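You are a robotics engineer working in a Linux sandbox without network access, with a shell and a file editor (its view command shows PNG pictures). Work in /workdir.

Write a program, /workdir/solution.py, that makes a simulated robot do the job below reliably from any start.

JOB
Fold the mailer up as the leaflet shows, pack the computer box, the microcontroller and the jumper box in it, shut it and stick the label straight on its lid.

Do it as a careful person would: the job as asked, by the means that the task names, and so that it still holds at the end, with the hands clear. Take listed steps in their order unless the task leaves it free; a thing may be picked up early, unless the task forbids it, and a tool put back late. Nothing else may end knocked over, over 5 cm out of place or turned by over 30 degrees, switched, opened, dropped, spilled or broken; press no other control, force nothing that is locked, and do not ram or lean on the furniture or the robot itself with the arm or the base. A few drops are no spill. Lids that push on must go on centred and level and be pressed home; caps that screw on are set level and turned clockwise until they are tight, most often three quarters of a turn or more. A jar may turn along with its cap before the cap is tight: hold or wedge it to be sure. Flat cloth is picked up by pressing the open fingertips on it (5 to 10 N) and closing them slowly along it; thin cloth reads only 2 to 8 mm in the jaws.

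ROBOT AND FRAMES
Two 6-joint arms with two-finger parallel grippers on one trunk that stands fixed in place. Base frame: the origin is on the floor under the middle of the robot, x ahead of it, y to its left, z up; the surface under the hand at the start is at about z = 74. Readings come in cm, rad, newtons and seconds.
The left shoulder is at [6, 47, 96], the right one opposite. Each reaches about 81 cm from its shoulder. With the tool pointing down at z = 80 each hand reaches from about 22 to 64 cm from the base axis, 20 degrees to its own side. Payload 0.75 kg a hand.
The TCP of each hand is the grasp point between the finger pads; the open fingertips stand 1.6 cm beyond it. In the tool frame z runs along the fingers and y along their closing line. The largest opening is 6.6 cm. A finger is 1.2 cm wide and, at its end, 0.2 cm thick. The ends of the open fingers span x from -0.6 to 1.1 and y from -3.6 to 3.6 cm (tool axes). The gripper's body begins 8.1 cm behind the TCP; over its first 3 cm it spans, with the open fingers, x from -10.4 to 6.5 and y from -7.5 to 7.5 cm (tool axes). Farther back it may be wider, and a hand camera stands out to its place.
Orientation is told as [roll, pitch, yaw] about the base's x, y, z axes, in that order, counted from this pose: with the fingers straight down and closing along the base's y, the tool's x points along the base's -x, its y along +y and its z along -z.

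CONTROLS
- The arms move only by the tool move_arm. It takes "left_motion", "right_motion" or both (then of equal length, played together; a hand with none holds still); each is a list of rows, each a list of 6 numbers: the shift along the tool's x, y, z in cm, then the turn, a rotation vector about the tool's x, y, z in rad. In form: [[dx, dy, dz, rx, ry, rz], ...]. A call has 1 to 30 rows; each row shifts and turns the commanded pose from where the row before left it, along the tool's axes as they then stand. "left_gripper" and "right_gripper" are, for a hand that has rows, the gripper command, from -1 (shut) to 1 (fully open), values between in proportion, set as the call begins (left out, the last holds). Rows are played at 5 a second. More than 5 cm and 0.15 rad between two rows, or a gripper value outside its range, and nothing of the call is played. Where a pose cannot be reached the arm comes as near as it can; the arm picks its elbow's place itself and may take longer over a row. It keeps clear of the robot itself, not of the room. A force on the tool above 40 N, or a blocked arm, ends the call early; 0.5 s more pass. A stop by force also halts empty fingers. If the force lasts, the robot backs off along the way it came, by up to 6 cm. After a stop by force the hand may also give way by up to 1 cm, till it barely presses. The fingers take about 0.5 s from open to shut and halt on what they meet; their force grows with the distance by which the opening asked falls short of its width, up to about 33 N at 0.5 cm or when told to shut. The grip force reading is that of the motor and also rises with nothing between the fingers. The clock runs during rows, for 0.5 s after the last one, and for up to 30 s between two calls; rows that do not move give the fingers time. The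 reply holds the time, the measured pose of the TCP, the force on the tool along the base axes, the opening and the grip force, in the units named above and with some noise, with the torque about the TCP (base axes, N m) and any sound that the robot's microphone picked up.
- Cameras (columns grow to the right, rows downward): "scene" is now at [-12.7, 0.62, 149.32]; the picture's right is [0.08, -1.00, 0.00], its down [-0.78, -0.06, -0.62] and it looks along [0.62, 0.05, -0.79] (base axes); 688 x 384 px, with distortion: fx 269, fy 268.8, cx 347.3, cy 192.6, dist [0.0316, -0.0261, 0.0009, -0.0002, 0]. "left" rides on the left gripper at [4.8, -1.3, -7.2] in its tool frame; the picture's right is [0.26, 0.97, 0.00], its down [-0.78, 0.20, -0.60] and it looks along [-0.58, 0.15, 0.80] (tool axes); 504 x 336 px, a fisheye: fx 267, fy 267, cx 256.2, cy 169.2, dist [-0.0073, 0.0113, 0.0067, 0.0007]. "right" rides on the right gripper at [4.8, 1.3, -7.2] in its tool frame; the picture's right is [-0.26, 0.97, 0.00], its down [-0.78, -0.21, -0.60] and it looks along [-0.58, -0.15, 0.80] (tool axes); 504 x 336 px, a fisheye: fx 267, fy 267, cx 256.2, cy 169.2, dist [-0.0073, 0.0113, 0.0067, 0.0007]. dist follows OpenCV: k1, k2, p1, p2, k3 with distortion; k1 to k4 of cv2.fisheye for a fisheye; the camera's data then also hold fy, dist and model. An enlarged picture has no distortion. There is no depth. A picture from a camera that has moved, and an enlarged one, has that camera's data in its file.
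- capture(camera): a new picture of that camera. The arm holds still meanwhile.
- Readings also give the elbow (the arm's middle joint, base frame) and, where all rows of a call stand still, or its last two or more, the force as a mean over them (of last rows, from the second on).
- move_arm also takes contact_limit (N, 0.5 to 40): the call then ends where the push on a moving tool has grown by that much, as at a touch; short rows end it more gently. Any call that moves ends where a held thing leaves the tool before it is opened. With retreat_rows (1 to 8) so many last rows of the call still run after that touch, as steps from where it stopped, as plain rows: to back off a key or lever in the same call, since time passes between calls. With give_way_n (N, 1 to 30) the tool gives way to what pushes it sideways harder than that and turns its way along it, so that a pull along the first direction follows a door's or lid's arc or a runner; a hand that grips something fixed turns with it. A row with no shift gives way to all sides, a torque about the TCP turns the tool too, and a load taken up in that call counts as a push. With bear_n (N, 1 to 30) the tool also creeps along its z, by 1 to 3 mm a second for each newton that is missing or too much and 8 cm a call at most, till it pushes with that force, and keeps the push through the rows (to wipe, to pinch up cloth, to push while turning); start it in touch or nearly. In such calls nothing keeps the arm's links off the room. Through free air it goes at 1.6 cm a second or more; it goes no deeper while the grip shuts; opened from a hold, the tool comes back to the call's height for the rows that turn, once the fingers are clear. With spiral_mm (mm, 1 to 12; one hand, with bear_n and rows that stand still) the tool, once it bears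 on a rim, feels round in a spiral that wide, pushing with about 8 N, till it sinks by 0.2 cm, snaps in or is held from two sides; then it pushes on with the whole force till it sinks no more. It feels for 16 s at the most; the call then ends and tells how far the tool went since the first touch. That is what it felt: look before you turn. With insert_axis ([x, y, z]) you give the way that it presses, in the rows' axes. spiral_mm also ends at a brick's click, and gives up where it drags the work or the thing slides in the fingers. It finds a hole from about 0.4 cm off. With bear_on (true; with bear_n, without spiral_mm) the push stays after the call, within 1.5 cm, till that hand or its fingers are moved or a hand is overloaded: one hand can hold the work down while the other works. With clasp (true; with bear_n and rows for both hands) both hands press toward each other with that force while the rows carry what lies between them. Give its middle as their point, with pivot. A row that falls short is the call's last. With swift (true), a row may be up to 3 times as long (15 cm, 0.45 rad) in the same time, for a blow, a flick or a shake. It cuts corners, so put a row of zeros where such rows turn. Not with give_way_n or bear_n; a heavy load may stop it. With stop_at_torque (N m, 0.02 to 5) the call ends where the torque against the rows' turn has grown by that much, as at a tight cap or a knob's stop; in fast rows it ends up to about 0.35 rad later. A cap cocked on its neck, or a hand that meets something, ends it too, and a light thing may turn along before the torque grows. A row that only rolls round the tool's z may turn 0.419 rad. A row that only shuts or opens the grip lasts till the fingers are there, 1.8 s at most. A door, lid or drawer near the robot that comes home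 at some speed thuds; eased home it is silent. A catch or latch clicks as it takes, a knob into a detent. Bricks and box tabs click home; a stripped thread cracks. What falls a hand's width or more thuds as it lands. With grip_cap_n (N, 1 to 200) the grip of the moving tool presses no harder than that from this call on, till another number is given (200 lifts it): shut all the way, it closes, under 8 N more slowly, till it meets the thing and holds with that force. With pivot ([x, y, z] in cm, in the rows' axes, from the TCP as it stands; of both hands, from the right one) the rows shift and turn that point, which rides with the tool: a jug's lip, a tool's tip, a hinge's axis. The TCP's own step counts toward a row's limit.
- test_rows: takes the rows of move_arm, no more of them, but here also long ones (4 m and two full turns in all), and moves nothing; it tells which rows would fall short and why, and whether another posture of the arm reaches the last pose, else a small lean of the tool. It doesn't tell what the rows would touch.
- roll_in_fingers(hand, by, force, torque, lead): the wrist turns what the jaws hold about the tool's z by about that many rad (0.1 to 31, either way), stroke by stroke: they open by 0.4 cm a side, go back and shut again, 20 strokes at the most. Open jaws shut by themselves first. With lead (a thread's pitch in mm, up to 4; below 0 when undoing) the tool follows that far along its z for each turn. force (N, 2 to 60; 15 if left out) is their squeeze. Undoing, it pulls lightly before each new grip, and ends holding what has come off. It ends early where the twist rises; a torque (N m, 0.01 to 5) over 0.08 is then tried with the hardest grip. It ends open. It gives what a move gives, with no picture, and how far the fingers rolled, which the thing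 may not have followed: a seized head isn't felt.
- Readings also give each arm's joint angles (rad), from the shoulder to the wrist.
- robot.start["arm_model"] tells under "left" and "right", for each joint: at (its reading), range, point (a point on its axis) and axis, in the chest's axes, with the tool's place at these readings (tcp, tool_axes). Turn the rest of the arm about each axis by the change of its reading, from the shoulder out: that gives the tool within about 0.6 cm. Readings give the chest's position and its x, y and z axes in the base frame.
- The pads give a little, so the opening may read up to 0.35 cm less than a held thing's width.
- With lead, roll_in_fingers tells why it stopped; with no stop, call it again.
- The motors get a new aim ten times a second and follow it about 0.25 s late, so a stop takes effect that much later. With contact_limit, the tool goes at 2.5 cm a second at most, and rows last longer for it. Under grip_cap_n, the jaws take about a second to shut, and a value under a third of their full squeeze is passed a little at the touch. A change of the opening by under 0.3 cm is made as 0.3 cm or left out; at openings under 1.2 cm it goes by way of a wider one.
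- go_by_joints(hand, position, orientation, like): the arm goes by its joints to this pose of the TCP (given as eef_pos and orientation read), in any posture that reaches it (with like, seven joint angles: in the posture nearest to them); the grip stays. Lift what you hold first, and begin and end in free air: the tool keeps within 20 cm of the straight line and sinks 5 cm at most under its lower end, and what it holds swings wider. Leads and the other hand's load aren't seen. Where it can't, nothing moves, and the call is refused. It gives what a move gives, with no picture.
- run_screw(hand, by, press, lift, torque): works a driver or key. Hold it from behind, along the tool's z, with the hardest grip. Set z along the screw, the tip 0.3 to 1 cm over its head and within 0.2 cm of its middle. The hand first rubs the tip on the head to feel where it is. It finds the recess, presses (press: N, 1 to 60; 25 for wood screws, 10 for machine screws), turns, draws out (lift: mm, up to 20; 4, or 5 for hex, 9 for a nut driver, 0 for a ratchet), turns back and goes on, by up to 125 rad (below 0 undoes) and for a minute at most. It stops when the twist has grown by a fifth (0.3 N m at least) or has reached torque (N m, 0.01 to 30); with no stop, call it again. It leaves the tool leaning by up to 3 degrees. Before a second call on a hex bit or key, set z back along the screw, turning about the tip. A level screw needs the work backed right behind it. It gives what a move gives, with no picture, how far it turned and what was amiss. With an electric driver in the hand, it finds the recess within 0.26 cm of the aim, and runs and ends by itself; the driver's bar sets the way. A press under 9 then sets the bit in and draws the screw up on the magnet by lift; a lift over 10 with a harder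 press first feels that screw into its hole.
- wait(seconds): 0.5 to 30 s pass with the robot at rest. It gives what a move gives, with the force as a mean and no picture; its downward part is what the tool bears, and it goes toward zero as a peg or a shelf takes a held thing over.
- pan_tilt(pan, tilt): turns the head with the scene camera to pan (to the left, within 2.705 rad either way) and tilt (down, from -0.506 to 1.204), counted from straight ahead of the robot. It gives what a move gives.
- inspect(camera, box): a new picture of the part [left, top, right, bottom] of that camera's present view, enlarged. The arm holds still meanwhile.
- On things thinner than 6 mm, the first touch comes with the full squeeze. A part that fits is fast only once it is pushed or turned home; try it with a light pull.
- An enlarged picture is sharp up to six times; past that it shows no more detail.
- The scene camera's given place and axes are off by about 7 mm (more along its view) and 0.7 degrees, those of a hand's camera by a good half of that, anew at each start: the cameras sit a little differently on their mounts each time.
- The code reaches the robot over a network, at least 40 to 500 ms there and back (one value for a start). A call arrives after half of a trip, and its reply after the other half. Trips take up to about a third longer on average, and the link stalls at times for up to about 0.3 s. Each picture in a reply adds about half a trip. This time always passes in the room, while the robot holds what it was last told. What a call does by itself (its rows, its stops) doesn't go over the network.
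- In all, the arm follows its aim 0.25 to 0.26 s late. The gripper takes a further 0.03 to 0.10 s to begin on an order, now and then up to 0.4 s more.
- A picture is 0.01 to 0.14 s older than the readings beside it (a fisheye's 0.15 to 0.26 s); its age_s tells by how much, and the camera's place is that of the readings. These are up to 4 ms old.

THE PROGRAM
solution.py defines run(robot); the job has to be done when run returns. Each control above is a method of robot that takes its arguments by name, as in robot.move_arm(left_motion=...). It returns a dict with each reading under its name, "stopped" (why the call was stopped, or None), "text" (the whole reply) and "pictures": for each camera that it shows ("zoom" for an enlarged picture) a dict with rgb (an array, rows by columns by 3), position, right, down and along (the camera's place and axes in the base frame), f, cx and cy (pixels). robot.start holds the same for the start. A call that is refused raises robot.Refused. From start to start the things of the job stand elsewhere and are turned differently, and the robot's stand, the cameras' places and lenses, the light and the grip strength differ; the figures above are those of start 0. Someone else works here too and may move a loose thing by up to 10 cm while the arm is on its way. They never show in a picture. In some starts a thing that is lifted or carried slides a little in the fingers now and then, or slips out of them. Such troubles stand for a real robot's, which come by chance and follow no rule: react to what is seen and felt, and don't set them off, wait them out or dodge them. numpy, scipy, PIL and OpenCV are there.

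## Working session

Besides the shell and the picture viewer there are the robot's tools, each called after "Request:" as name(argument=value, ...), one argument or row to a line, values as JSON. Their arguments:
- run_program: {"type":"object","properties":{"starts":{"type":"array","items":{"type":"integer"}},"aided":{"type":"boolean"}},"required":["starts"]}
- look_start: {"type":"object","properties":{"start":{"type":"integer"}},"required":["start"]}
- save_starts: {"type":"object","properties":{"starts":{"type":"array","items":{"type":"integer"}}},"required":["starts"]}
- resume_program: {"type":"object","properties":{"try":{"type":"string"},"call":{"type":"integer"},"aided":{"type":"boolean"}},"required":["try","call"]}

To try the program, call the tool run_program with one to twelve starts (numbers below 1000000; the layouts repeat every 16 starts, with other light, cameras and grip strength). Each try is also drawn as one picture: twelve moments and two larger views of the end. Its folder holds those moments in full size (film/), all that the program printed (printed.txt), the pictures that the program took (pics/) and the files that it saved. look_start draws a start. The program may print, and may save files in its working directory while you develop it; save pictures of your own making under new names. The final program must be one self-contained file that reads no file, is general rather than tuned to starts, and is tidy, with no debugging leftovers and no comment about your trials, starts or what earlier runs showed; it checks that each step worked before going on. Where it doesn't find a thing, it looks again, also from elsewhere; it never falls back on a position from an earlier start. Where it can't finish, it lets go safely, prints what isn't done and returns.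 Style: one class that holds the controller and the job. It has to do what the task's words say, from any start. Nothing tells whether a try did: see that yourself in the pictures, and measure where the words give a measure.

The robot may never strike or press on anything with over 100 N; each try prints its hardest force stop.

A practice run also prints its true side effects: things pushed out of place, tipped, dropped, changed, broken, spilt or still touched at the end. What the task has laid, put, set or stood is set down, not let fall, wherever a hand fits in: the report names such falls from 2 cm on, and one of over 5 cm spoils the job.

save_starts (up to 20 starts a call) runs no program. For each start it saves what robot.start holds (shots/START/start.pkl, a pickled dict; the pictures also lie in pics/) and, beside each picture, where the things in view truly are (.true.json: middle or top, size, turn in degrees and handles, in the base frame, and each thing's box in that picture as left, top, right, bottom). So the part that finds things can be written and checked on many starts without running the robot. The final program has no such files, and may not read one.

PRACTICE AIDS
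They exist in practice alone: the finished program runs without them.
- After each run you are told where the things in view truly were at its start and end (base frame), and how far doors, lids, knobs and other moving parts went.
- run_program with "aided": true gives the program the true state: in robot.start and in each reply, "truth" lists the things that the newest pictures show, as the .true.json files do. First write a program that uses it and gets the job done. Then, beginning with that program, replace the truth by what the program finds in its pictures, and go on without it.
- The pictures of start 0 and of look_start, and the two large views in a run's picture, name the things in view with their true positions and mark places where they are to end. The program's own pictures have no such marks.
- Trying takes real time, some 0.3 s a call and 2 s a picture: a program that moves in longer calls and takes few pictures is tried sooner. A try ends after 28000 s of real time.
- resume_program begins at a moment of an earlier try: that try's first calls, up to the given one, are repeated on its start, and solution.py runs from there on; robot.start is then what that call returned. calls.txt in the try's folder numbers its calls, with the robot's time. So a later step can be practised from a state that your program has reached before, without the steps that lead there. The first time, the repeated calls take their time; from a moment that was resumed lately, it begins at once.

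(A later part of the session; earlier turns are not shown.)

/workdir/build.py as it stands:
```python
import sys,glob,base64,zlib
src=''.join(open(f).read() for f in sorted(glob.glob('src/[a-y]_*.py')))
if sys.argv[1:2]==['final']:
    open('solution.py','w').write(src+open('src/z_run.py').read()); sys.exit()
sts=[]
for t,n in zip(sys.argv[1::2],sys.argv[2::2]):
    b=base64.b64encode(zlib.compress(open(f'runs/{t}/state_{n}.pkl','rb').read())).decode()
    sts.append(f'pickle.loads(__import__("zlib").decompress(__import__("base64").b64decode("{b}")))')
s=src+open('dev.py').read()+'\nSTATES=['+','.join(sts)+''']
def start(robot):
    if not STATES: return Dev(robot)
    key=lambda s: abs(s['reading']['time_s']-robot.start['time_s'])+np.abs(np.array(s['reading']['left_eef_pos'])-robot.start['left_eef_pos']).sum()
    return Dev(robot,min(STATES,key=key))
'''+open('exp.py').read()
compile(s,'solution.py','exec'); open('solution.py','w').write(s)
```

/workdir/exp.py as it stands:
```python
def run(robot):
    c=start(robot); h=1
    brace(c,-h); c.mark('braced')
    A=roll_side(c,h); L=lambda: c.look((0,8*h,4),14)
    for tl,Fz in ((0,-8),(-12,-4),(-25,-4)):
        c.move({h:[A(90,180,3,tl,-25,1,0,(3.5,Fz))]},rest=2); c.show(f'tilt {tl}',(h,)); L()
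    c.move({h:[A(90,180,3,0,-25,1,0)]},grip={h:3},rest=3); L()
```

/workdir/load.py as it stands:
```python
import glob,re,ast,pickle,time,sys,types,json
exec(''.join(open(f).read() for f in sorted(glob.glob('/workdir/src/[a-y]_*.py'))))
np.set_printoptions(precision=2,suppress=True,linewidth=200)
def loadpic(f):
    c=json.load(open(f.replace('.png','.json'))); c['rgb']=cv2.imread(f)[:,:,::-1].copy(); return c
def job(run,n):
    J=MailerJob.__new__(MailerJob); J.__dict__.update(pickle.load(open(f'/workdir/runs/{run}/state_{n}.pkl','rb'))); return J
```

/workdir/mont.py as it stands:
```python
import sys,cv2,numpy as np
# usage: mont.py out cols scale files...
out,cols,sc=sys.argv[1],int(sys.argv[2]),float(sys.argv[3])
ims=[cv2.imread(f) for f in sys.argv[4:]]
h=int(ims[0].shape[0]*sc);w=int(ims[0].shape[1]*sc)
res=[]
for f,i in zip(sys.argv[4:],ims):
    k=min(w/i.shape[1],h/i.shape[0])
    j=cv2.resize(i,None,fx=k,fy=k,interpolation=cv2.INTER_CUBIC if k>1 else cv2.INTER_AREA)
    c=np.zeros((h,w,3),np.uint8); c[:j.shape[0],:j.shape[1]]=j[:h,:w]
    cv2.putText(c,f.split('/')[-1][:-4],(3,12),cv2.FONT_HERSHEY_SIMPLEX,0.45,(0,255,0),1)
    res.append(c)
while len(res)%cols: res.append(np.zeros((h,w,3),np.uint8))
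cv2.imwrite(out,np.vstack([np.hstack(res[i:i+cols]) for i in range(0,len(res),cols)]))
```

```bash
cd /workdir && ls && wc -l src/*.py dev.py exp.py chk.py build.py
```

```text
an1.py
an2.py
an3.py
an4.py
an5.py
an6.py
an7.py
an8.py
an9.py
build.py
chk.py
dev.py
exp.py
lib0.py
load.py
log.txt
lr.sh
mont.py
off1.py
pics
runs
shots
solution.py
src
start0
t1.py
t2.py
t3.py
t4.py
t5.py
tmp
top.py
vis0.py
  144 src/a_head.py
  187 src/b_arm.py
  153 src/c_see.py
   40 src/d_survey.py
  164 dev.py
    7 exp.py
   63 chk.py
   15 build.py
  773 total
```

```bash
cd /workdir && cat src/a_head.py src/b_arm.py
```

```text
"""Fold a mailer, pack three boxes in it, shut it and label it.

Lengths are in cm, angles in degrees unless they are joint angles. The mailer's frame has its origin on the table under
the middle of the base, x toward the lid and y to the left. A hand is named by its side: +1 is left, -1 is right.
"""
import re

import cv2
import numpy as np
from scipy.ndimage import map_coordinates
from scipy.optimize import least_squares
from scipy.spatial.transform import Rotation

LEFT, RIGHT = 1, -1
BACK, FRONT = 1, -1
NAME = {LEFT: 'left', RIGHT: 'right'}
TABLE = 74.0
JOINTS = [0, 1, 3, 4, 5, 6]
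DOWN = np.diag([-1.0, 1.0, -1.0])
TIP = np.array([0.25, 0.0, 1.6])
STIFFNESS = np.array([80.0, 190, 260, 130, 100, 50])

CARD = 0.3
HALF_OUTLINE = [(-11.97, 1.6), (-11.97, 8.5), (-11.65, 8.5), (-11.65, 11.4), (-10.3, 13.65), (-5.85, 13.65), (-5.6, 13.7),
                (-5.6, 15.8), (-5.35, 15.8), (-5.2, 21.95), (-3.9, 21.95), (-3.9, 22.2), (-2.1, 22.2), (-2.1, 21.95),
                (2.1, 21.95), (2.1, 22.2), (3.9, 22.2), (3.9, 21.95), (5.2, 21.95), (5.35, 15.8), (5.6, 15.8), (5.6, 13.7),
                (5.85, 13.65), (10.3, 13.65), (11.65, 11.4), (11.65, 8.5), (11.97, 8.5), (12.2, 7.64), (12.8, 9.7),
                (14.6, 11.7), (17.0, 13.0), (20.2, 13.0), (22.8, 7.64), (23.0, 7.2), (27.5, 7.2), (28.6, 6.0), (28.6, 0.0)]
OUTLINE = np.array(HALF_OUTLINE + [(x, -y) for x, y in HALF_OUTLINE[::-1]])


def panel_tree():
    """For each panel of the blank: its parent, a point on its crease, the axis it folds about and its corners when flat."""
    def span(x0, x1, y0, y1):
        return [(x0, y0), (x1, y0), (x1, y1), (x0, y1)]

    tree = {'base': (None, (0, 0), (0, 0), span(-5.67, 5.67, -8.83, 8.83))}
    for end in (BACK, FRONT):
        tree['wall', end] = 'base', (5.67 * end, 0), (0, -end), span(5.67 * end, 11.97 * end, -8.5, 8.5)
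    tree['lid'] = ('wall', BACK), (11.97, 0), (0, -1), span(11.97, 23.0, -7.64, 7.64)
    tree['tuck'] = 'lid', (23.0, 0), (0, -1), [(23.0, -7.2), (27.5, -7.2), (28.6, -6.0), (28.6, 6.0), (27.5, 7.2), (23.0, 7.2)]
    for h in NAME:
        for end in (BACK, FRONT):
            ear = [(5.85, 8.5), (11.65, 8.5), (11.65, 11.4), (10.3, 13.65), (5.85, 13.65)]
            tree['ear', end, h] = ('wall', end), (0, 8.5 * h), (h, 0), [(x * end, y * h) for x, y in ear]
        tree['outer', h] = 'base', (0, 8.83 * h), (h, 0), span(-5.6, 5.6, 8.83 * h, 15.13 * h)
        tree['top', h] = ('outer', h), (0, 15.13 * h), (h, 0), span(-5.6, 5.6, 15.13 * h, 15.83 * h)
        tree['inner', h] = ('top', h), (0, 15.83 * h), (h, 0), span(-5.3, 5.3, 15.83 * h, 21.95 * h)
        wing = [(12.2, 7.64), (22.8, 7.64), (20.2, 13.0), (17.0, 13.0), (14.6, 11.7), (12.8, 9.7)]
        tree['wing', h] = 'lid', (0, 7.64 * h), (h, 0), [(x, y * h) for x, y in wing]
    return tree


PANELS = panel_tree()


def vec(*values):
    return np.array(values, float)


def unit(v):
    return np.asarray(v, float) / np.linalg.norm(v)


def rot(v):
    return cv2.Rodrigues(np.asarray(v, float))[0]


def rotvec(R):
    return cv2.Rodrigues(np.asarray(R, float))[0].ravel() if np.trace(R) > -0.9 else Rotation.from_matrix(R).as_rotvec()


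def about(axis, degrees):
    return rot(np.eye(3)['xyz'.index(axis)] * np.radians(degrees))


def sind(degrees):
    return np.sin(np.radians(degrees))


def cosd(degrees):
    return np.cos(np.radians(degrees))


def lean(azimuth, tilt, roll=0):
    """Tool axes with the fingers leaning toward an azimuth. At roll 0 they close level, the camera on the lower side."""
    return about('z', azimuth) @ about('y', -tilt) @ DOWN @ about('z', roll)


def folded(panel, points, angles):
    """Where points of a panel, given as on the flat blank with their height over it, lie when the creases have these angles."""
    points = np.array(points, float)
    while panel != 'base':
        parent, hinge, axis, _ = PANELS[panel]
        hinge = vec(*hinge, CARD / 2)
        points = (points - hinge) @ rot(vec(*axis, 0) * np.radians(angles.get(panel, 0))).T + hinge
        panel = parent
    return points


def project(cam, points):
    X = (np.atleast_2d(points) - cam['position']) @ cam['axes']
    if cam['fisheye']:
        r = np.hypot(X[:, 0], X[:, 1]) + 1e-9
        t = np.arctan2(r, X[:, 2])
        xy = X[:, :2] * (t * np.polyval([*cam['dist'][::-1], 1], t * t) / r)[:, None]
    else:
        k1, k2, p1, p2, k3 = cam['dist']
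        x, y = (X[:, :2] / np.maximum(X[:, 2:], 1e-3)).T
        r = np.minimum(x * x + y * y, 3)
        g = 1 + r * (k1 + r * (k2 + r * k3))
        xy = np.c_[x * g + 2 * p1 * x * y + p2 * (r + 2 * x * x), y * g + p1 * (r + 2 * y * y) + 2 * p2 * x * y]
    return xy * cam['focus'] + cam['centre']


def shifted(cam, change, pivot=None):
    """The camera, turned about a pivot (itself by default) by change[3:] and shifted by change[:3]."""
    R = rot(change[3:6])
    pivot = cam['position'] if pivot is None else pivot
    return dict(cam, position=pivot + R @ (cam['position'] - pivot) + change[:3], axes=R @ cam['axes'])


def sample(image, pixels):
    return map_coordinates(image, [pixels[..., 1], pixels[..., 0]], order=1, mode='nearest')


class Setback(Exception):
    """A step that did not work out."""


class MailerJob:
    def __init__(self, robot):
        self.robot = robot
        self.reading = dict(robot.start)
        self.chain = {h: self.read_chain(h) for h in NAME}
        self.offset = {h: np.zeros(6) for h in NAME}
        self.mount = {h: np.zeros(6) for h in NAME}
        self.scene_error = np.zeros(6)
        self.play = {h: np.zeros(6) for h in NAME}
        self.command, self.goal = {}, {}
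        for h in NAME:
            self.resync(h)
        self.scene = None
        self.place = vec(0, 0, 0)

    # ---- arms ----

    def call(self, control, **arguments):
        reply = getattr(self.robot, control)(**arguments)
        self.reading.update(reply)
        return reply

    def read_chain(self, h):
        model, chest = self.reading['arm_model'][NAME[h]], vec(*self.reading['chest position'])
        u, _, w = np.linalg.svd(np.array(model['tool_axes']).T)
        return dict(at=np.array(model['at'])[JOINTS], range=np.array(model['range'])[JOINTS], tcp=model['tcp'] + chest,
                    point=np.array(model['point'])[JOINTS] + chest, axis=[unit(model['axis'][j]) for j in JOINTS], R=u @ w)

    def forward(self, h, q):
        """TCP, tool axes, joint places and joint axes at these joint angles."""
        chain, R, t, places, axes = self.chain[h], np.eye(3), np.zeros(3), np.empty((6, 3)), np.empty((6, 3))
        for j in range(6):
            places[j], axes[j] = R @ chain['point'][j] + t, R @ chain['axis'][j]
            R = R @ rot(chain['axis'][j] * (q[j] - chain['at'][j]))
            t = places[j] - R @ chain['point'][j]
        return R @ chain['tcp'] + t, R @ chain['R'], places, axes

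    def inverse(self, h, p, R, q):
        """The joint angles near q that bring the tool to a pose, or None."""
        low, high = (self.chain[h]['range'] + self.offset[h][:, None] + [0.04, -0.04]).T
        for _ in range(60):
            here, axes_here, places, axes = self.forward(h, q)
            miss = np.r_[p - here, 20 * rotvec(R @ axes_here.T)]
            if miss @ miss < 1e-4:
                break
            J = np.r_[np.cross(axes, here - places).T, 20 * axes.T]
            step = np.linalg.solve(J.T @ J + 0.3 * np.eye(6), J.T @ miss)
            q = np.clip(q + step * min(1, 0.4 / np.abs(step).max()), low, high)
        return q if miss @ miss < 0.01 else None

    def posture(self, h, p, R, bend=1):
        """Joint angles for a pose, with the wrist bent the usual way (1) or the other (-1), or None."""
        chain = self.chain[h]
        wrist = p - 20 * R[:, 2] - chain['point'][1]
        if np.linalg.norm(wrist) > 59.5:
            return None
        q = vec(np.arctan2(-h * wrist[1], wrist[0]), 0.4, 1.6, 0, 1, 0)
        for _ in range(6):
            _, _, places, axes = self.forward(h, q)
            J = np.cross(axes[:3], places[4] - places[:3]).T
            q[:3] += np.clip(np.linalg.solve(J.T @ J + np.eye(3), J.T @ (p - 20 * R[:, 2] - places[4])), -0.5, 0.5)
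        _, _, places, axes = self.forward(h, q)
        forearm = unit(places[4] - places[3])
        hinge = bend * np.cross(forearm, R[:, 2])
        q[3] = np.arctan2(np.cross(axes[4], hinge) @ axes[3], axes[4] @ hinge)
        q[4] = bend * np.arccos(np.clip(forearm @ R[:, 2], -1, 1))
        _, now, _, axes = self.forward(h, q)
        q[5] = rotvec(R @ now.T) @ axes[5]
        return self.inverse(h, p, R, q)

    def joints(self, h):
        return np.array(self.reading[NAME[h] + '_joint angles'])[JOINTS] + self.offset[h]

    def pose(self, h):
        return self.forward(h, self.joints(h))[:2]

    def force(self, h):
        return vec(*self.reading[NAME[h] + '_contact_force'])

    def width(self, h):
        return self.reading[NAME[h] + '_grip_width']

    def resync(self, h):
        """Take the measured pose as the commanded one, as the robot does after a stop."""
        turn = Rotation.from_euler('xyz', self.reading[NAME[h] + '_orientation']).as_matrix()
        self.command[h] = vec(*self.reading[NAME[h] + '_eef_pos']), turn @ DOWN
        self.goal[h] = self.joints(h), np.zeros(3)

    def anchor(self, h):
        """With the hand at rest in free air, work back from where it is to what it has been commanded."""
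        self.goal[h] = self.joints(h), np.zeros(3)
        self.command[h] = self.order(h, *self.goal[h])

    def order(self, h, q, push):
        """The pose to command so that the soft joints come to rest at q while the tool pushes with a force."""
        p, _, places, axes = self.forward(h, q)
        weight = np.zeros(6)
        for mass, middle, count in ((0.8, (places[1] + places[2]) / 2, 2), (0.85, (places[2] + places[4]) / 2, 3),
                                    (0.95, (places[4] + p) / 2, 6)):
            weight[:count] += mass * 0.0981 * (np.cross(middle - places[:count], [0, 0, -1]) * axes[:count]).sum(1)
        sag = weight * vec(0, 2.45, 2.55, 2.5, 12, 0)
        friction = vec(5.5, 0, 0, 3.3, 3, 5.5) + np.abs(weight) * vec(0, 1.68, 2.25, 0, 0, 0)
        load = np.cross(axes, p - places) @ push / 100
        return self.forward(h, q - self.offset[h] + (friction * self.play[h] - sag) / 1000 + load / STIFFNESS)[:2]

    def way(self, point, R, push=(0, 0, 0), by=TIP):
        """A waypoint that brings the tool's point `by` to a point; point, axes and push are in the mailer's frame."""
        turn = about('z', self.place[2])
        return self.to_world(point) - turn @ R @ by, turn @ R, turn @ vec(*push), by

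    def to_world(self, points, place=None):
        x, y, yaw = self.place if place is None else place
        return np.asarray(points, float) @ about('z', yaw).T + (x, y, TABLE)

    def to_mailer(self, points):
        return (np.asarray(points, float) - (*self.place[:2], TABLE)) @ about('z', self.place[2])

    def tip(self, h, by=TIP):
        p, R = self.pose(h)
        return self.to_mailer(p + R @ by)

    def move(self, ways, speed=12, turn=0.6, rest=0, **options):
        """Lead the hands through their waypoints on straight lines; the hands keep step with each other."""
        ways = {h: w if isinstance(w, list) else [w] for h, w in ways.items()}
        paths = {h: [self.goal[h]] for h in ways}
        for i in range(max(map(len, ways.values()))):
            legs = {}
            for h, w in ways.items():
                (p, R, _, _), (goal, axes, push, by) = self.forward(h, paths[h][-1][0]), w[min(i, len(w) - 1)]
                legs[h] = p + R @ by, goal + axes @ by, R, rotvec(R.T @ axes), paths[h][-1][1], push, by
            count = max(max(np.linalg.norm(b - a) / speed, np.linalg.norm(swing) / turn, np.linalg.norm(g - f) / 25)
                        for a, b, _, swing, f, g, _ in legs.values())
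            count = max(1, int(np.ceil(5 * count - 0.05)))
            for h, (a, b, R, swing, f, g, by) in legs.items():
                for t in np.arange(1, count + 1) / count:
                    axes = R @ rot(swing * t)
                    q = self.inverse(h, a + (b - a) * t - axes @ by, axes, paths[h][-1][0])
                    if q is None:
                        raise Setback(f'the {NAME[h]} hand cannot reach {(a + (b - a) * t).round(1)}')
                    paths[h].append((q, f + (g - f) * t))
        return self.run_paths({h: path[1:] + path[-1:] * rest for h, path in paths.items()}, **options)

    def swing(self, targets, rest=0, **options):
        """Bring the hands to joint angles through free air, every joint at an even pace."""
        count = 1
        for h, q in targets.items():
            poses = [self.forward(h, a) for a in np.linspace(self.goal[h][0], q, 9)]
            for (p, R, _, _), (p2, R2, _, _) in zip(poses, poses[1:]):
                count = max(count, 8 * np.linalg.norm(p2 - p) / 4.2, 8 * np.linalg.norm(rotvec(R.T @ R2)) / 0.14)
        steps = {h: list(np.linspace(self.goal[h][0], q, int(np.ceil(count)) + 1)[1:]) + [q] * rest for h, q in targets.items()}
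        return self.run_paths({h: [(q, np.zeros(3)) for q in path] for h, path in steps.items()}, **options)

    def lean_on(self, pushes):
        """Let hands that touch something stay where they are and push with these forces (in the mailer's frame)."""
        turn = about('z', self.place[2])
        return self.run_paths({h: [(self.joints(h), self.goal[h][1] * (1 - t) + t * turn @ push) for t in (0.35, 0.7, 1, 1)]
                               for h, push in pushes.items()})

    def run_paths(self, paths, grip=None, carrying=False, **options):
        """Play lists of (joint angles, push) as rows. Returns whether they ran to their end."""
        for first in range(0, len(next(iter(paths.values()))), 30):
            arguments = {NAME[h] + '_gripper': float(np.clip(width / 3.3 - 1, -1, 1)) for h, width in (grip or {}).items()}
            for h, path in paths.items():
                rows, (p, R) = [], self.command[h]
                for q, push in path[first:first + 30]:
                    self.play[h] = np.clip(self.play[h] + (q - self.goal[h][0]) / 0.002, -1, 1)
                    self.goal[h] = q, push
                    target, axes = self.order(h, q, push)
                    shift, swing = R.T @ (target - p), rotvec(R.T @ axes)
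                    shift *= min(1, 4.9 / (np.linalg.norm(shift) + 1e-9))
                    swing *= min(1, 0.148 / (np.linalg.norm(swing) + 1e-9))
                    rows.append([*map(float, shift), *map(float, swing)])
                    p, R = p + R @ shift, R @ rot(swing)
                arguments[NAME[h] + '_motion'], self.command[h] = rows, (p, R)
            reply = self.call('move_arm', **arguments, **options)
            if reply['stopped']:
                holds = {h: self.goal[h] for h in NAME if h not in paths}
                for h in NAME:
                    self.resync(h)
                if carrying or 'left the tool' not in reply['stopped']:
                    return False
                done = first + int(re.search(r'row (\d+)', reply['stopped']).group(1)) - 1
                paths = {h: path[done:] for h, path in paths.items()}
                count = len(next(iter(paths.values())))
                return self.run_paths({**paths, **{h: [goal] * count for h, goal in holds.items()}}, grip, **options)
            if 'out of reach' in reply['text']:
                for h in paths:
                    self.anchor(h)
                return False
        return True

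    def jump(self, h, p, R, bend=1):
        """Go by the robot's own joint motion, which can flip the wrist and makes the commanded pose exactly known."""
        q = self.posture(h, p, R, bend)
        if q is None:
            raise Setback(f'the {NAME[h]} hand cannot reach {p.round(1)}')
        p, R = self.forward(h, q - self.offset[h])[:2]
        self.call('go_by_joints', hand=NAME[h], position=p.tolist(), like=np.insert(q - self.offset[h], 2, 0).tolist(),
                  orientation=Rotation.from_matrix(R @ DOWN).as_euler('xyz').tolist())
        self.resync(h)
        self.command[h] = p, R
```

```bash
cd /workdir && cat dev.py && cat exp.py && cat build.py && cat lr.sh
```

```text
import pickle, json, builtins
np.set_printoptions(precision=2, suppress=True, linewidth=200)
_LOG=open('log.txt','a')
def print(*a):
    _LOG.write(' '.join(str(x) for x in a)+'\n'); _LOG.flush()
class Dev(MailerJob):
    def __init__(s,robot,state=None):
        s.n=0; s.T={}; s.x={}
        if state is None: super().__init__(robot)
        else:
            s.__dict__.update(state); s.robot=robot; s.reading={**state['reading'],**robot.start}
        s.take(s.reading)
    def take(s,o):
        t=o.get('truth')
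        if t:
            for a in (t['things'] if isinstance(t,dict) else t): s.T[a['name']]=dict(a,n=s.n)
    def call(s,control,**k):
        o=super().call(control,**k); s.n+=1; s.take(o)
        if control=='move_arm':
            odd=[l for l in o['text'].split('\n') if not l.startswith(('time_s','left_','right_','chest','head','left joints allow','right joints allow','truth','stops so far'))]
            if odd: print('   NOTE',s.n,odd)
        return o
    def mark(s,tag=''):
        d={k:v for k,v in s.__dict__.items() if k!='robot'}
        d['reading']={k:v for k,v in s.reading.items() if k not in('pictures','truth')}
        if d['scene']: d['scene']={k:(np.zeros_like(v) if k=='rgb' else v) for k,v in d['scene'].items() if k not in('brown','light')}
        pickle.dump(d,open(f'state_{s.n}.pkl','wb')); print(f'== mark {s.n} {tag} t={s.reading["time_s"]}')
    def show(s,tag='',hands=(1,-1),by=TIP):
        t=f'[{s.n}] {tag} t={s.reading["time_s"]}'
        for h in hands:
            p,R=s.pose(h); t+=f' | {NAME[h][0]} tip{s.tip(h,by)} d{(p-s.forward(h,s.goal[h][0])[0]).round(2)} F{s.force(h).round(0)} w{s.width(h)}'
        if s.reading.get('stopped'): t+=' STOP '+str(s.reading['stopped'])
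        print(t)
    def angles(s,tag=''):
        m=s.T.get('mailer')
        if m: print(f'   [{s.n}] {tag} mailer',m['centre'],m['yaw']+90,m.get('tilt'),{k[7:].replace('left ','L').replace('right ','R').replace(' wall',''):v['now'] for k,v in s.T.items() if 'now' in v and v['n']>=s.n and abs(v['now']-s.x.get(k,0))>0.9})
        s.x.update({k:v['now'] for k,v in s.T.items() if 'now' in v and abs(v['now']-s.x.get(k,0))>0.9})
    def look(s,p=(3,0,3),r=12,tag=''):
        v=s.scene_view(s.to_world(np.array(p)+np.array([(r,r,0),(-r,-r,0),(r,-r,0),(-r,r,0)])*[0.55,1,1])); s.angles(tag); return v
def goto(c,h,w,grip=None,**k):
    q=c.posture(h,w[0],w[1]); c.swing({h:q},grip=None if grip is None else {h:grip},**k)
UP=vec(0,0,1)
def truth_place(c,p=(3,0,3),r=20,tag=''):
    c.look(p,r,tag); m=c.T['mailer']; c.place=vec(*m['centre'][:2],m['yaw']+90)
def Rw(f,h,psi,e,a): return about('y',-f*psi)@about('x',h*e)@about('z',-f*h*a)@lean(-90*h,90,-90*h)
def wallpt(f,w,r,y,d=0.15): return vec(f*(5.67+r*cosd(w)+d*sind(w)),y,0.15+r*sind(w)-d*cosd(w))
def drag(c,target,F=5):
    W=lambda h,z,f=0: c.way((0,7*h,z),lean(-90*h,30,0),(0,0,-f))
    c.swing({h:c.posture(h,*W(h,4)[:2]) for h in NAME},grip={1:3,-1:3})
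    c.move({h:[W(h,1.2),W(h,0.5,3),W(h,0.5,F)] for h in NAME},speed=5,rest=1); c.show('press')
    a=c.place.copy(); ways={1:[],-1:[]}
    for t in np.linspace(0,1,6)[1:]:
        c.place=a+(vec(*target)-a)*t
        for h in NAME: ways[h].append(W(h,0.5,F))
    c.move(ways,speed=4,rest=2); c.show('dragged')
    c.move({h:W(h,4) for h in NAME}); truth_place(c,tag='drag')
def keyed(K,w):
    K=np.array(K,float); return [np.interp(w,K[:,0],K[:,i]) for i in range(1,K.shape[1])]
def pin3(c,h,pt,R,width,F=16):
    goto(c,h,c.way((*pt,9),R),grip=width)
    low=0.35+0.5*np.hypot(R[0,2],R[1,2])
    c.move({h:[c.way((*pt,1.5),R)]},speed=12)
    c.move({h:[c.way((*pt,low),R,-3*UP)]},speed=4,rest=1)
    c.lean_on({h:-F*UP}); c.show('pinned',(h,))
def unpin(c,h,z=9):
    p,R=c.pose(h); c.lean_on({h:0*UP}); c.move({h:[(p+z*UP,R,vec(0,0,0),TIP)]},speed=15)
def prise3(c,h,x,edge,L,top=55,F=10,tilt=14,n_=17,sp=5):
    n=vec(0,h,0); E=vec(x,edge*h,0); by=vec(0.35,3.45*h,1.5); R=lean(-90*h,tilt,-90*h)
    goto(c,h,c.way(E+1.2*n+3*UP,R,by=by),grip=6.6)
    c.move({h:[c.way(E+0.8*n+0.5*UP,R,by=by),c.way(E+0.8*n,R,(0,0,-3),by)]},speed=5,rest=1)
    z=c.tip(h,by)[2]
    W=lambda d,a,F=0,Fz=0: c.way(E-L*n+(L+d)*(cosd(a)*n+sind(a)*UP)+z*UP,R,-F*(cosd(a)*n+sind(a)*UP)-Fz*UP,by)
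    c.move({h:[W(0,0,g,f) for g,f in zip((4,6,8,F,F,F),(3,2.5,2,2,2,2))]},speed=4); a=c.tip(h,by),c.force(h)
    c.move({h:[W(0,t,F*np.interp(t,[30,top],[1,0.6])) for t in np.linspace(0,top,n_)]},speed=sp); print('   edge',*a,'top',c.tip(h,by),c.force(h))
    c.move({h:[W(0,top),W(2,top)]},speed=10)
    return z
def lift_ear(c,f,h):
    R=lean(90*h,25,90*h); x=8 if f>0 else -6
    goto(c,-h,c.way((x,-3*h,4),R),grip=0.5)
    c.move({-h:[c.way((x,-3*h,1.2),R),c.way((x,-3*h,0.4),R,-3*UP)]},speed=5,rest=1)
    c.lean_on({-h:vec(0,3*h,-17)})
    z=prise3(c,h,8.3 if f>0 else -7.6,13.65,5.15,F=10,tilt=8); unpin(c,-h,5); return z
def wall3(c,f,h,z,top=140,hold=20):
    K={1:[(0,48,0),(30,42,10),(55,30,20),(75,10,28),(88,-8,30),(112,-25,30),(140,-28,30)],-1:[(0,48,-15),(30,48,5),(55,34,28),(75,14,42),(88,-4,45),(100,-8,45),(124,-24,42),(140,-28,40)]}[f]
    R=Rw(f,h,0,*keyed(K,0)); B=lambda wd: vec(0.35,h*wd/2,1.5)
    def A(w,wd=0,F=1,y=9.9):
        e,a=keyed(K,w); Ft=np.interp(w,[0,20,80,105,140],[0,2,3.8,5,6.5]); Fr=np.interp(w,[60,90,105,125],[0,4,4,2])
        return c.way(folded(('ear',f,h),(f*10.3,y*h,0.15),{('wall',f):w,('ear',f,h):e})+z*UP,Rw(f,h,w,e,a),F*(Ft*vec(-f*sind(w),0,cosd(w))-Fr*vec(f*cosd(w),0,sind(w))),B(wd))
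    W=lambda y,zz,wd=4.4: c.way((f*10.1,y*h,z+zz),R,by=B(wd))
    if f>0:
        c.move({h:c.way((8,17*h,14),lean(-90*h,8,-90*h))}); c.jump(h,*W(17,13)[:2],bend=-1); c.show('flipped',(h,)); print(c.joints(h))
    c.move({h:[W(15.2,3.5)]},speed=12,grip={h:4.4})
    c.move({h:[W(14.6,0.75),W(12,0.75),W(9.9,0.8)]},speed=5); c.show('in',(h,),B(4.4))
    c.move({h:[W(9.7,1.0,2.2)]},speed=4,grip={h:2.2})
    c.move({h:[A(0)]},speed=2,rest=2,grip={h:0},grip_cap_n=25); c.show('pinch',(h,),B(0)); c.look((0,0,4),20)
    for ws in ((10,20,30,42,55,65,75),(82,88,100),(112,124),(132,top)):
        c.move({h:[A(w) for w in ws]},speed=4,rest=1); c.show(f'w{ws[-1]}',(h,-h),B(0)); c.look((0,0,4),20)
    c.call('wait',seconds=hold); c.look((0,0,4),20)
    c.move({h:[A(w,0,g) for w,g in ((124,0.6),(112,0.4),(100,0.2),(88,0),(82,0))]},speed=8)
    c.move({h:[A(82,0,0)]},grip={h:3},rest=1,grip_cap_n=200)
    p,R,_,_=A(82,0,0); c.move({h:[(p-7*R[:,2],R,vec(0,0,0),TIP)]},speed=10); truth_place(c,tag='done')
def floor_pin(c,h,F=14):
    R=lean(-90*h,0,180); pt=(-2,4.4*h)
    goto(c,h,c.way((*pt,9),R),grip=0)
    c.move({h:[c.way((*pt,1.5),R)]},speed=12)
    c.move({h:[c.way((*pt,0.3),R,-3*UP)]},speed=4,rest=1)
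    c.lean_on({h:-F*UP}); c.show('pinned',(h,))
def SIDE(h,o,t): return {('outer',h):o,('top',h):t/2,('inner',h):t/2}

def push_ear(c,f,h,w,top=132,hold=10,r=2.3):
    R=lean(-90*h,50,-90*h)
    def A(e,F=1,d=3.7,off=0.4):
        P=lambda o: folded(('ear',f,h),(f*(5.67+r),(8.5+d)*h,-o),{('wall',f):w,('ear',f,h):e})
        return c.way(P(off),R,F*np.interp(e,[0,60,130],[0,1.2,2])*(P(0)-P(1)))
    c.move({h:[A(0,0,8,2.4),A(0,0,3.7,2.2)]},speed=12,grip={h:0})
    c.move({h:[A(e) for e in np.linspace(0,top,10)]},speed=6,rest=1); c.show('ear',(h,)); c.look((0,0,4),16)
    if hold: c.call('wait',seconds=hold)
    c.move({h:[A(e,0) for e in (110,85,60)]+[A(60,0,8,1)]},speed=10); c.look((0,0,4),16)
def SIDE(h,o,t): return {('outer',h):o,('top',h):np.interp(t,[0,100,180],[0,20,90]),('inner',h):t-np.interp(t,[0,100,180],[0,20,90])}
def raise_side(c,h,z=0,x=0):
    wd=6.6; by=vec(0.35,h*(wd/2+0.1),1.5); L=lambda: c.look((4,3*h,7),19)
    def A(o,t,s,tilt,F=2.2,off=0.1):
        P=lambda k: folded(('inner',h),(x,h*(15.83+s),-k),SIDE(h,o,t))
        return c.way(P(off),lean(-90*h,tilt,-90*h),F*vec(0,-h*sind(o+15),cosd(o+15)),by)
    R=lean(-90*h,50,-90*h)
    c.move({h:[c.way((x,24*h,4),R,by=by)]},grip={h:wd})
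    c.move({h:[c.way((x,22.8*h,0.7+z),R,by=by),c.way((x,17.4*h,0.75+z),R,by=by)]},speed=6); c.show('under',(h,),by); L()
    c.move({h:[A(o,36,1.4,tl) for o,tl in ((5,50),(15,48),(30,42),(45,34))]},speed=5,rest=1); c.show('45',(h,),by); L()
    c.move({h:[A(o,38,1.4,tl) for o,tl in ((60,26),(75,18),(88,12))]},speed=5,rest=1); c.show('88',(h,),by); L()
    c.move({h:[A(o,36,1.4,tl,0,off) for o,tl,off in ((70,18,0.1),(50,22,0.3),(35,22,0.6))]+[A(35,36,8,22,0,1.5)]},speed=9); L(); c.mark('raised')
def roll_side(c,h,x=0):
    L=lambda: c.look((4,3*h,7),19)
    def A(o,t,s,tilt,tw,wd,off=0.1,F=(0,0)):
        R=lean(-90*h,tilt,-90*h)@about('y',tw)
        return c.way(folded(('inner',h),(x,h*(15.83+s),-off),SIDE(h,o,t)),R,(0,-h*F[0],F[1]),vec(0.35,-h*wd/2,1.5))
    c.move({h:[A(35,36,8,40,0,5.4,4),A(35,33,2.6,55,0,5.4,1.5)]},speed=12,grip={h:5.4})
    c.move({h:[A(45,36,2.6,55,0,5.4,0.1,(1,0)),A(60,42,2.7,55,0,5.4,0.1,(1.3,-0.3)),A(75,50,2.8,55,0,5.4,0.1,(1.4,-0.8)),A(89,62,2.8,52,0,5.4,0.1,(1.6,-1.2))]},speed=5,rest=1); c.show('62',(h,)); L()
    for t,tilt,tw,wd,F in ((90,38,-8,4.6,(1.8,-2)),(110,29,-15,4.0,(2,-2)),(130,21,-21,3.3,(2.2,-2)),(150,13,-25,2.4,(2.7,-1.3)),(168,6,-25,1.5,(3.2,-0.5))):
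        c.move({h:[A(90,t,3,tilt,tw,wd,0,F)]},speed=4,rest=1,grip={h:wd}); c.show(str(t),(h,)); L()
    c.mark('168')
    c.move({h:[A(90,180,3,0,-25,1,0,(3.5,0))]},rest=4,grip={h:0}); c.show('shut',(h,)); L(); c.mark('squeezed')
    return A
def repush(c,f,h,top=94):
    if f<0:
        R=lean(-90*h,10,-90*h); A=lambda w,r=5.0,F=0: c.way(wallpt(f,w,r,5*h,0.9),R,(-f*F,0,0))
        c.move({h:[c.way((-3,16*h,11),R),A(50,9.5),A(50,6)]},speed=14,grip={h:0})
        c.move({h:[A(70),A(top,F=2)]},speed=5,rest=2); c.show('repush',(h,)); c.look((0,0,4),16)
        c.move({h:[A(60,6),A(60,10),c.way((-3,16*h,11),R)]},speed=12); c.look((0,0,4),16)
    else:
        R=lean(-90*h,50,-90*h); A=lambda w,y=6: c.way(wallpt(f,w,20.5,y*h,0.7),R)
        c.move({h:[c.way((0,19*h,20),R),A(58,17),A(58)]},speed=14,grip={h:0})
        c.move({h:[A(75),A(88),A(top+7)]},speed=8,rest=2); c.show('repush',(h,)); c.look((3,0,8),22)
        c.move({h:[A(85),A(66),A(66,17),c.way((0,21*h,12),R)]},speed=14); c.look((3,0,8),22)
def brace(c,h,F=15):
    R=lean(-90*h,62,0); by=vec(1.68,0,-1.2)
    W=lambda z,f=0,y=9.3: c.way((0,y*h,z),R,-f*UP,by)
    def L(t): c.show(t,(h,),by); c.look((6,0,9),19)
    goto(c,h,W(10,0,11),grip=6.6)
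    for ks in (((5,6.5),(3.3,6.2),(1.6,5.8)),((5,6.4),(3.4,6.1),(2,5.7),(0.8,5.4))):
        c.move({h:[W(7.6)]},grip={h:6.6},rest=1); c.move({h:[W(6.8,3),W(6.7,F*0.8)]},speed=3,rest=1); L('on ears')
        for wd,z in ks:
            c.move({h:[W(z,F)]},speed=3,rest=1,grip={h:wd}); L(f'brace {wd}')
        if len(ks)==3: c.move({h:[W(z),W(7.6)]})
def run(robot):
    c=start(robot); h=1
    brace(c,-h); c.mark('braced')
    A=roll_side(c,h); L=lambda: c.look((0,8*h,4),14)
    for tl,Fz in ((0,-8),(-12,-4),(-25,-4)):
        c.move({h:[A(90,180,3,tl,-25,1,0,(3.5,Fz))]},rest=2); c.show(f'tilt {tl}',(h,)); L()
    c.move({h:[A(90,180,3,0,-25,1,0)]},grip={h:3},rest=3); L()
import sys,glob,base64,zlib
src=''.join(open(f).read() for f in sorted(glob.glob('src/[a-y]_*.py')))
if sys.argv[1:2]==['final']:
    open('solution.py','w').write(src+open('src/z_run.py').read()); sys.exit()
sts=[]
for t,n in zip(sys.argv[1::2],sys.argv[2::2]):
    b=base64.b64encode(zlib.compress(open(f'runs/{t}/state_{n}.pkl','rb').read())).decode()
    sts.append(f'pickle.loads(__import__("zlib").decompress(__import__("base64").b64decode("{b}")))')
s=src+open('dev.py').read()+'\nSTATES=['+','.join(sts)+''']
def start(robot):
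    if not STATES: return Dev(robot)
    key=lambda s: abs(s['reading']['time_s']-robot.start['time_s'])+np.abs(np.array(s['reading']['left_eef_pos'])-robot.start['left_eef_pos']).sum()
    return Dev(robot,min(STATES,key=key))
'''+open('exp.py').read()
compile(s,'solution.py','exec'); open('solution.py','w').write(s)
#!/bin/bash
# show log of the newest run, montage of its own pictures
d=$(ls -d /workdir/runs/* | sort -V | tail -1); echo $d; cat $d/log.txt | cut -c1-330; tail -5 $d/printed.txt | cut -c1-300
fs=$(ls $d/pics/*.png | grep -v '/000_' | grep -E "${1:-zoom}" | tail -${3:-12})
[ -n "$fs" ] && python3 /workdir/mont.py /workdir/tmp/b.png ${2:-3} ${4:-0.7} $fs
```

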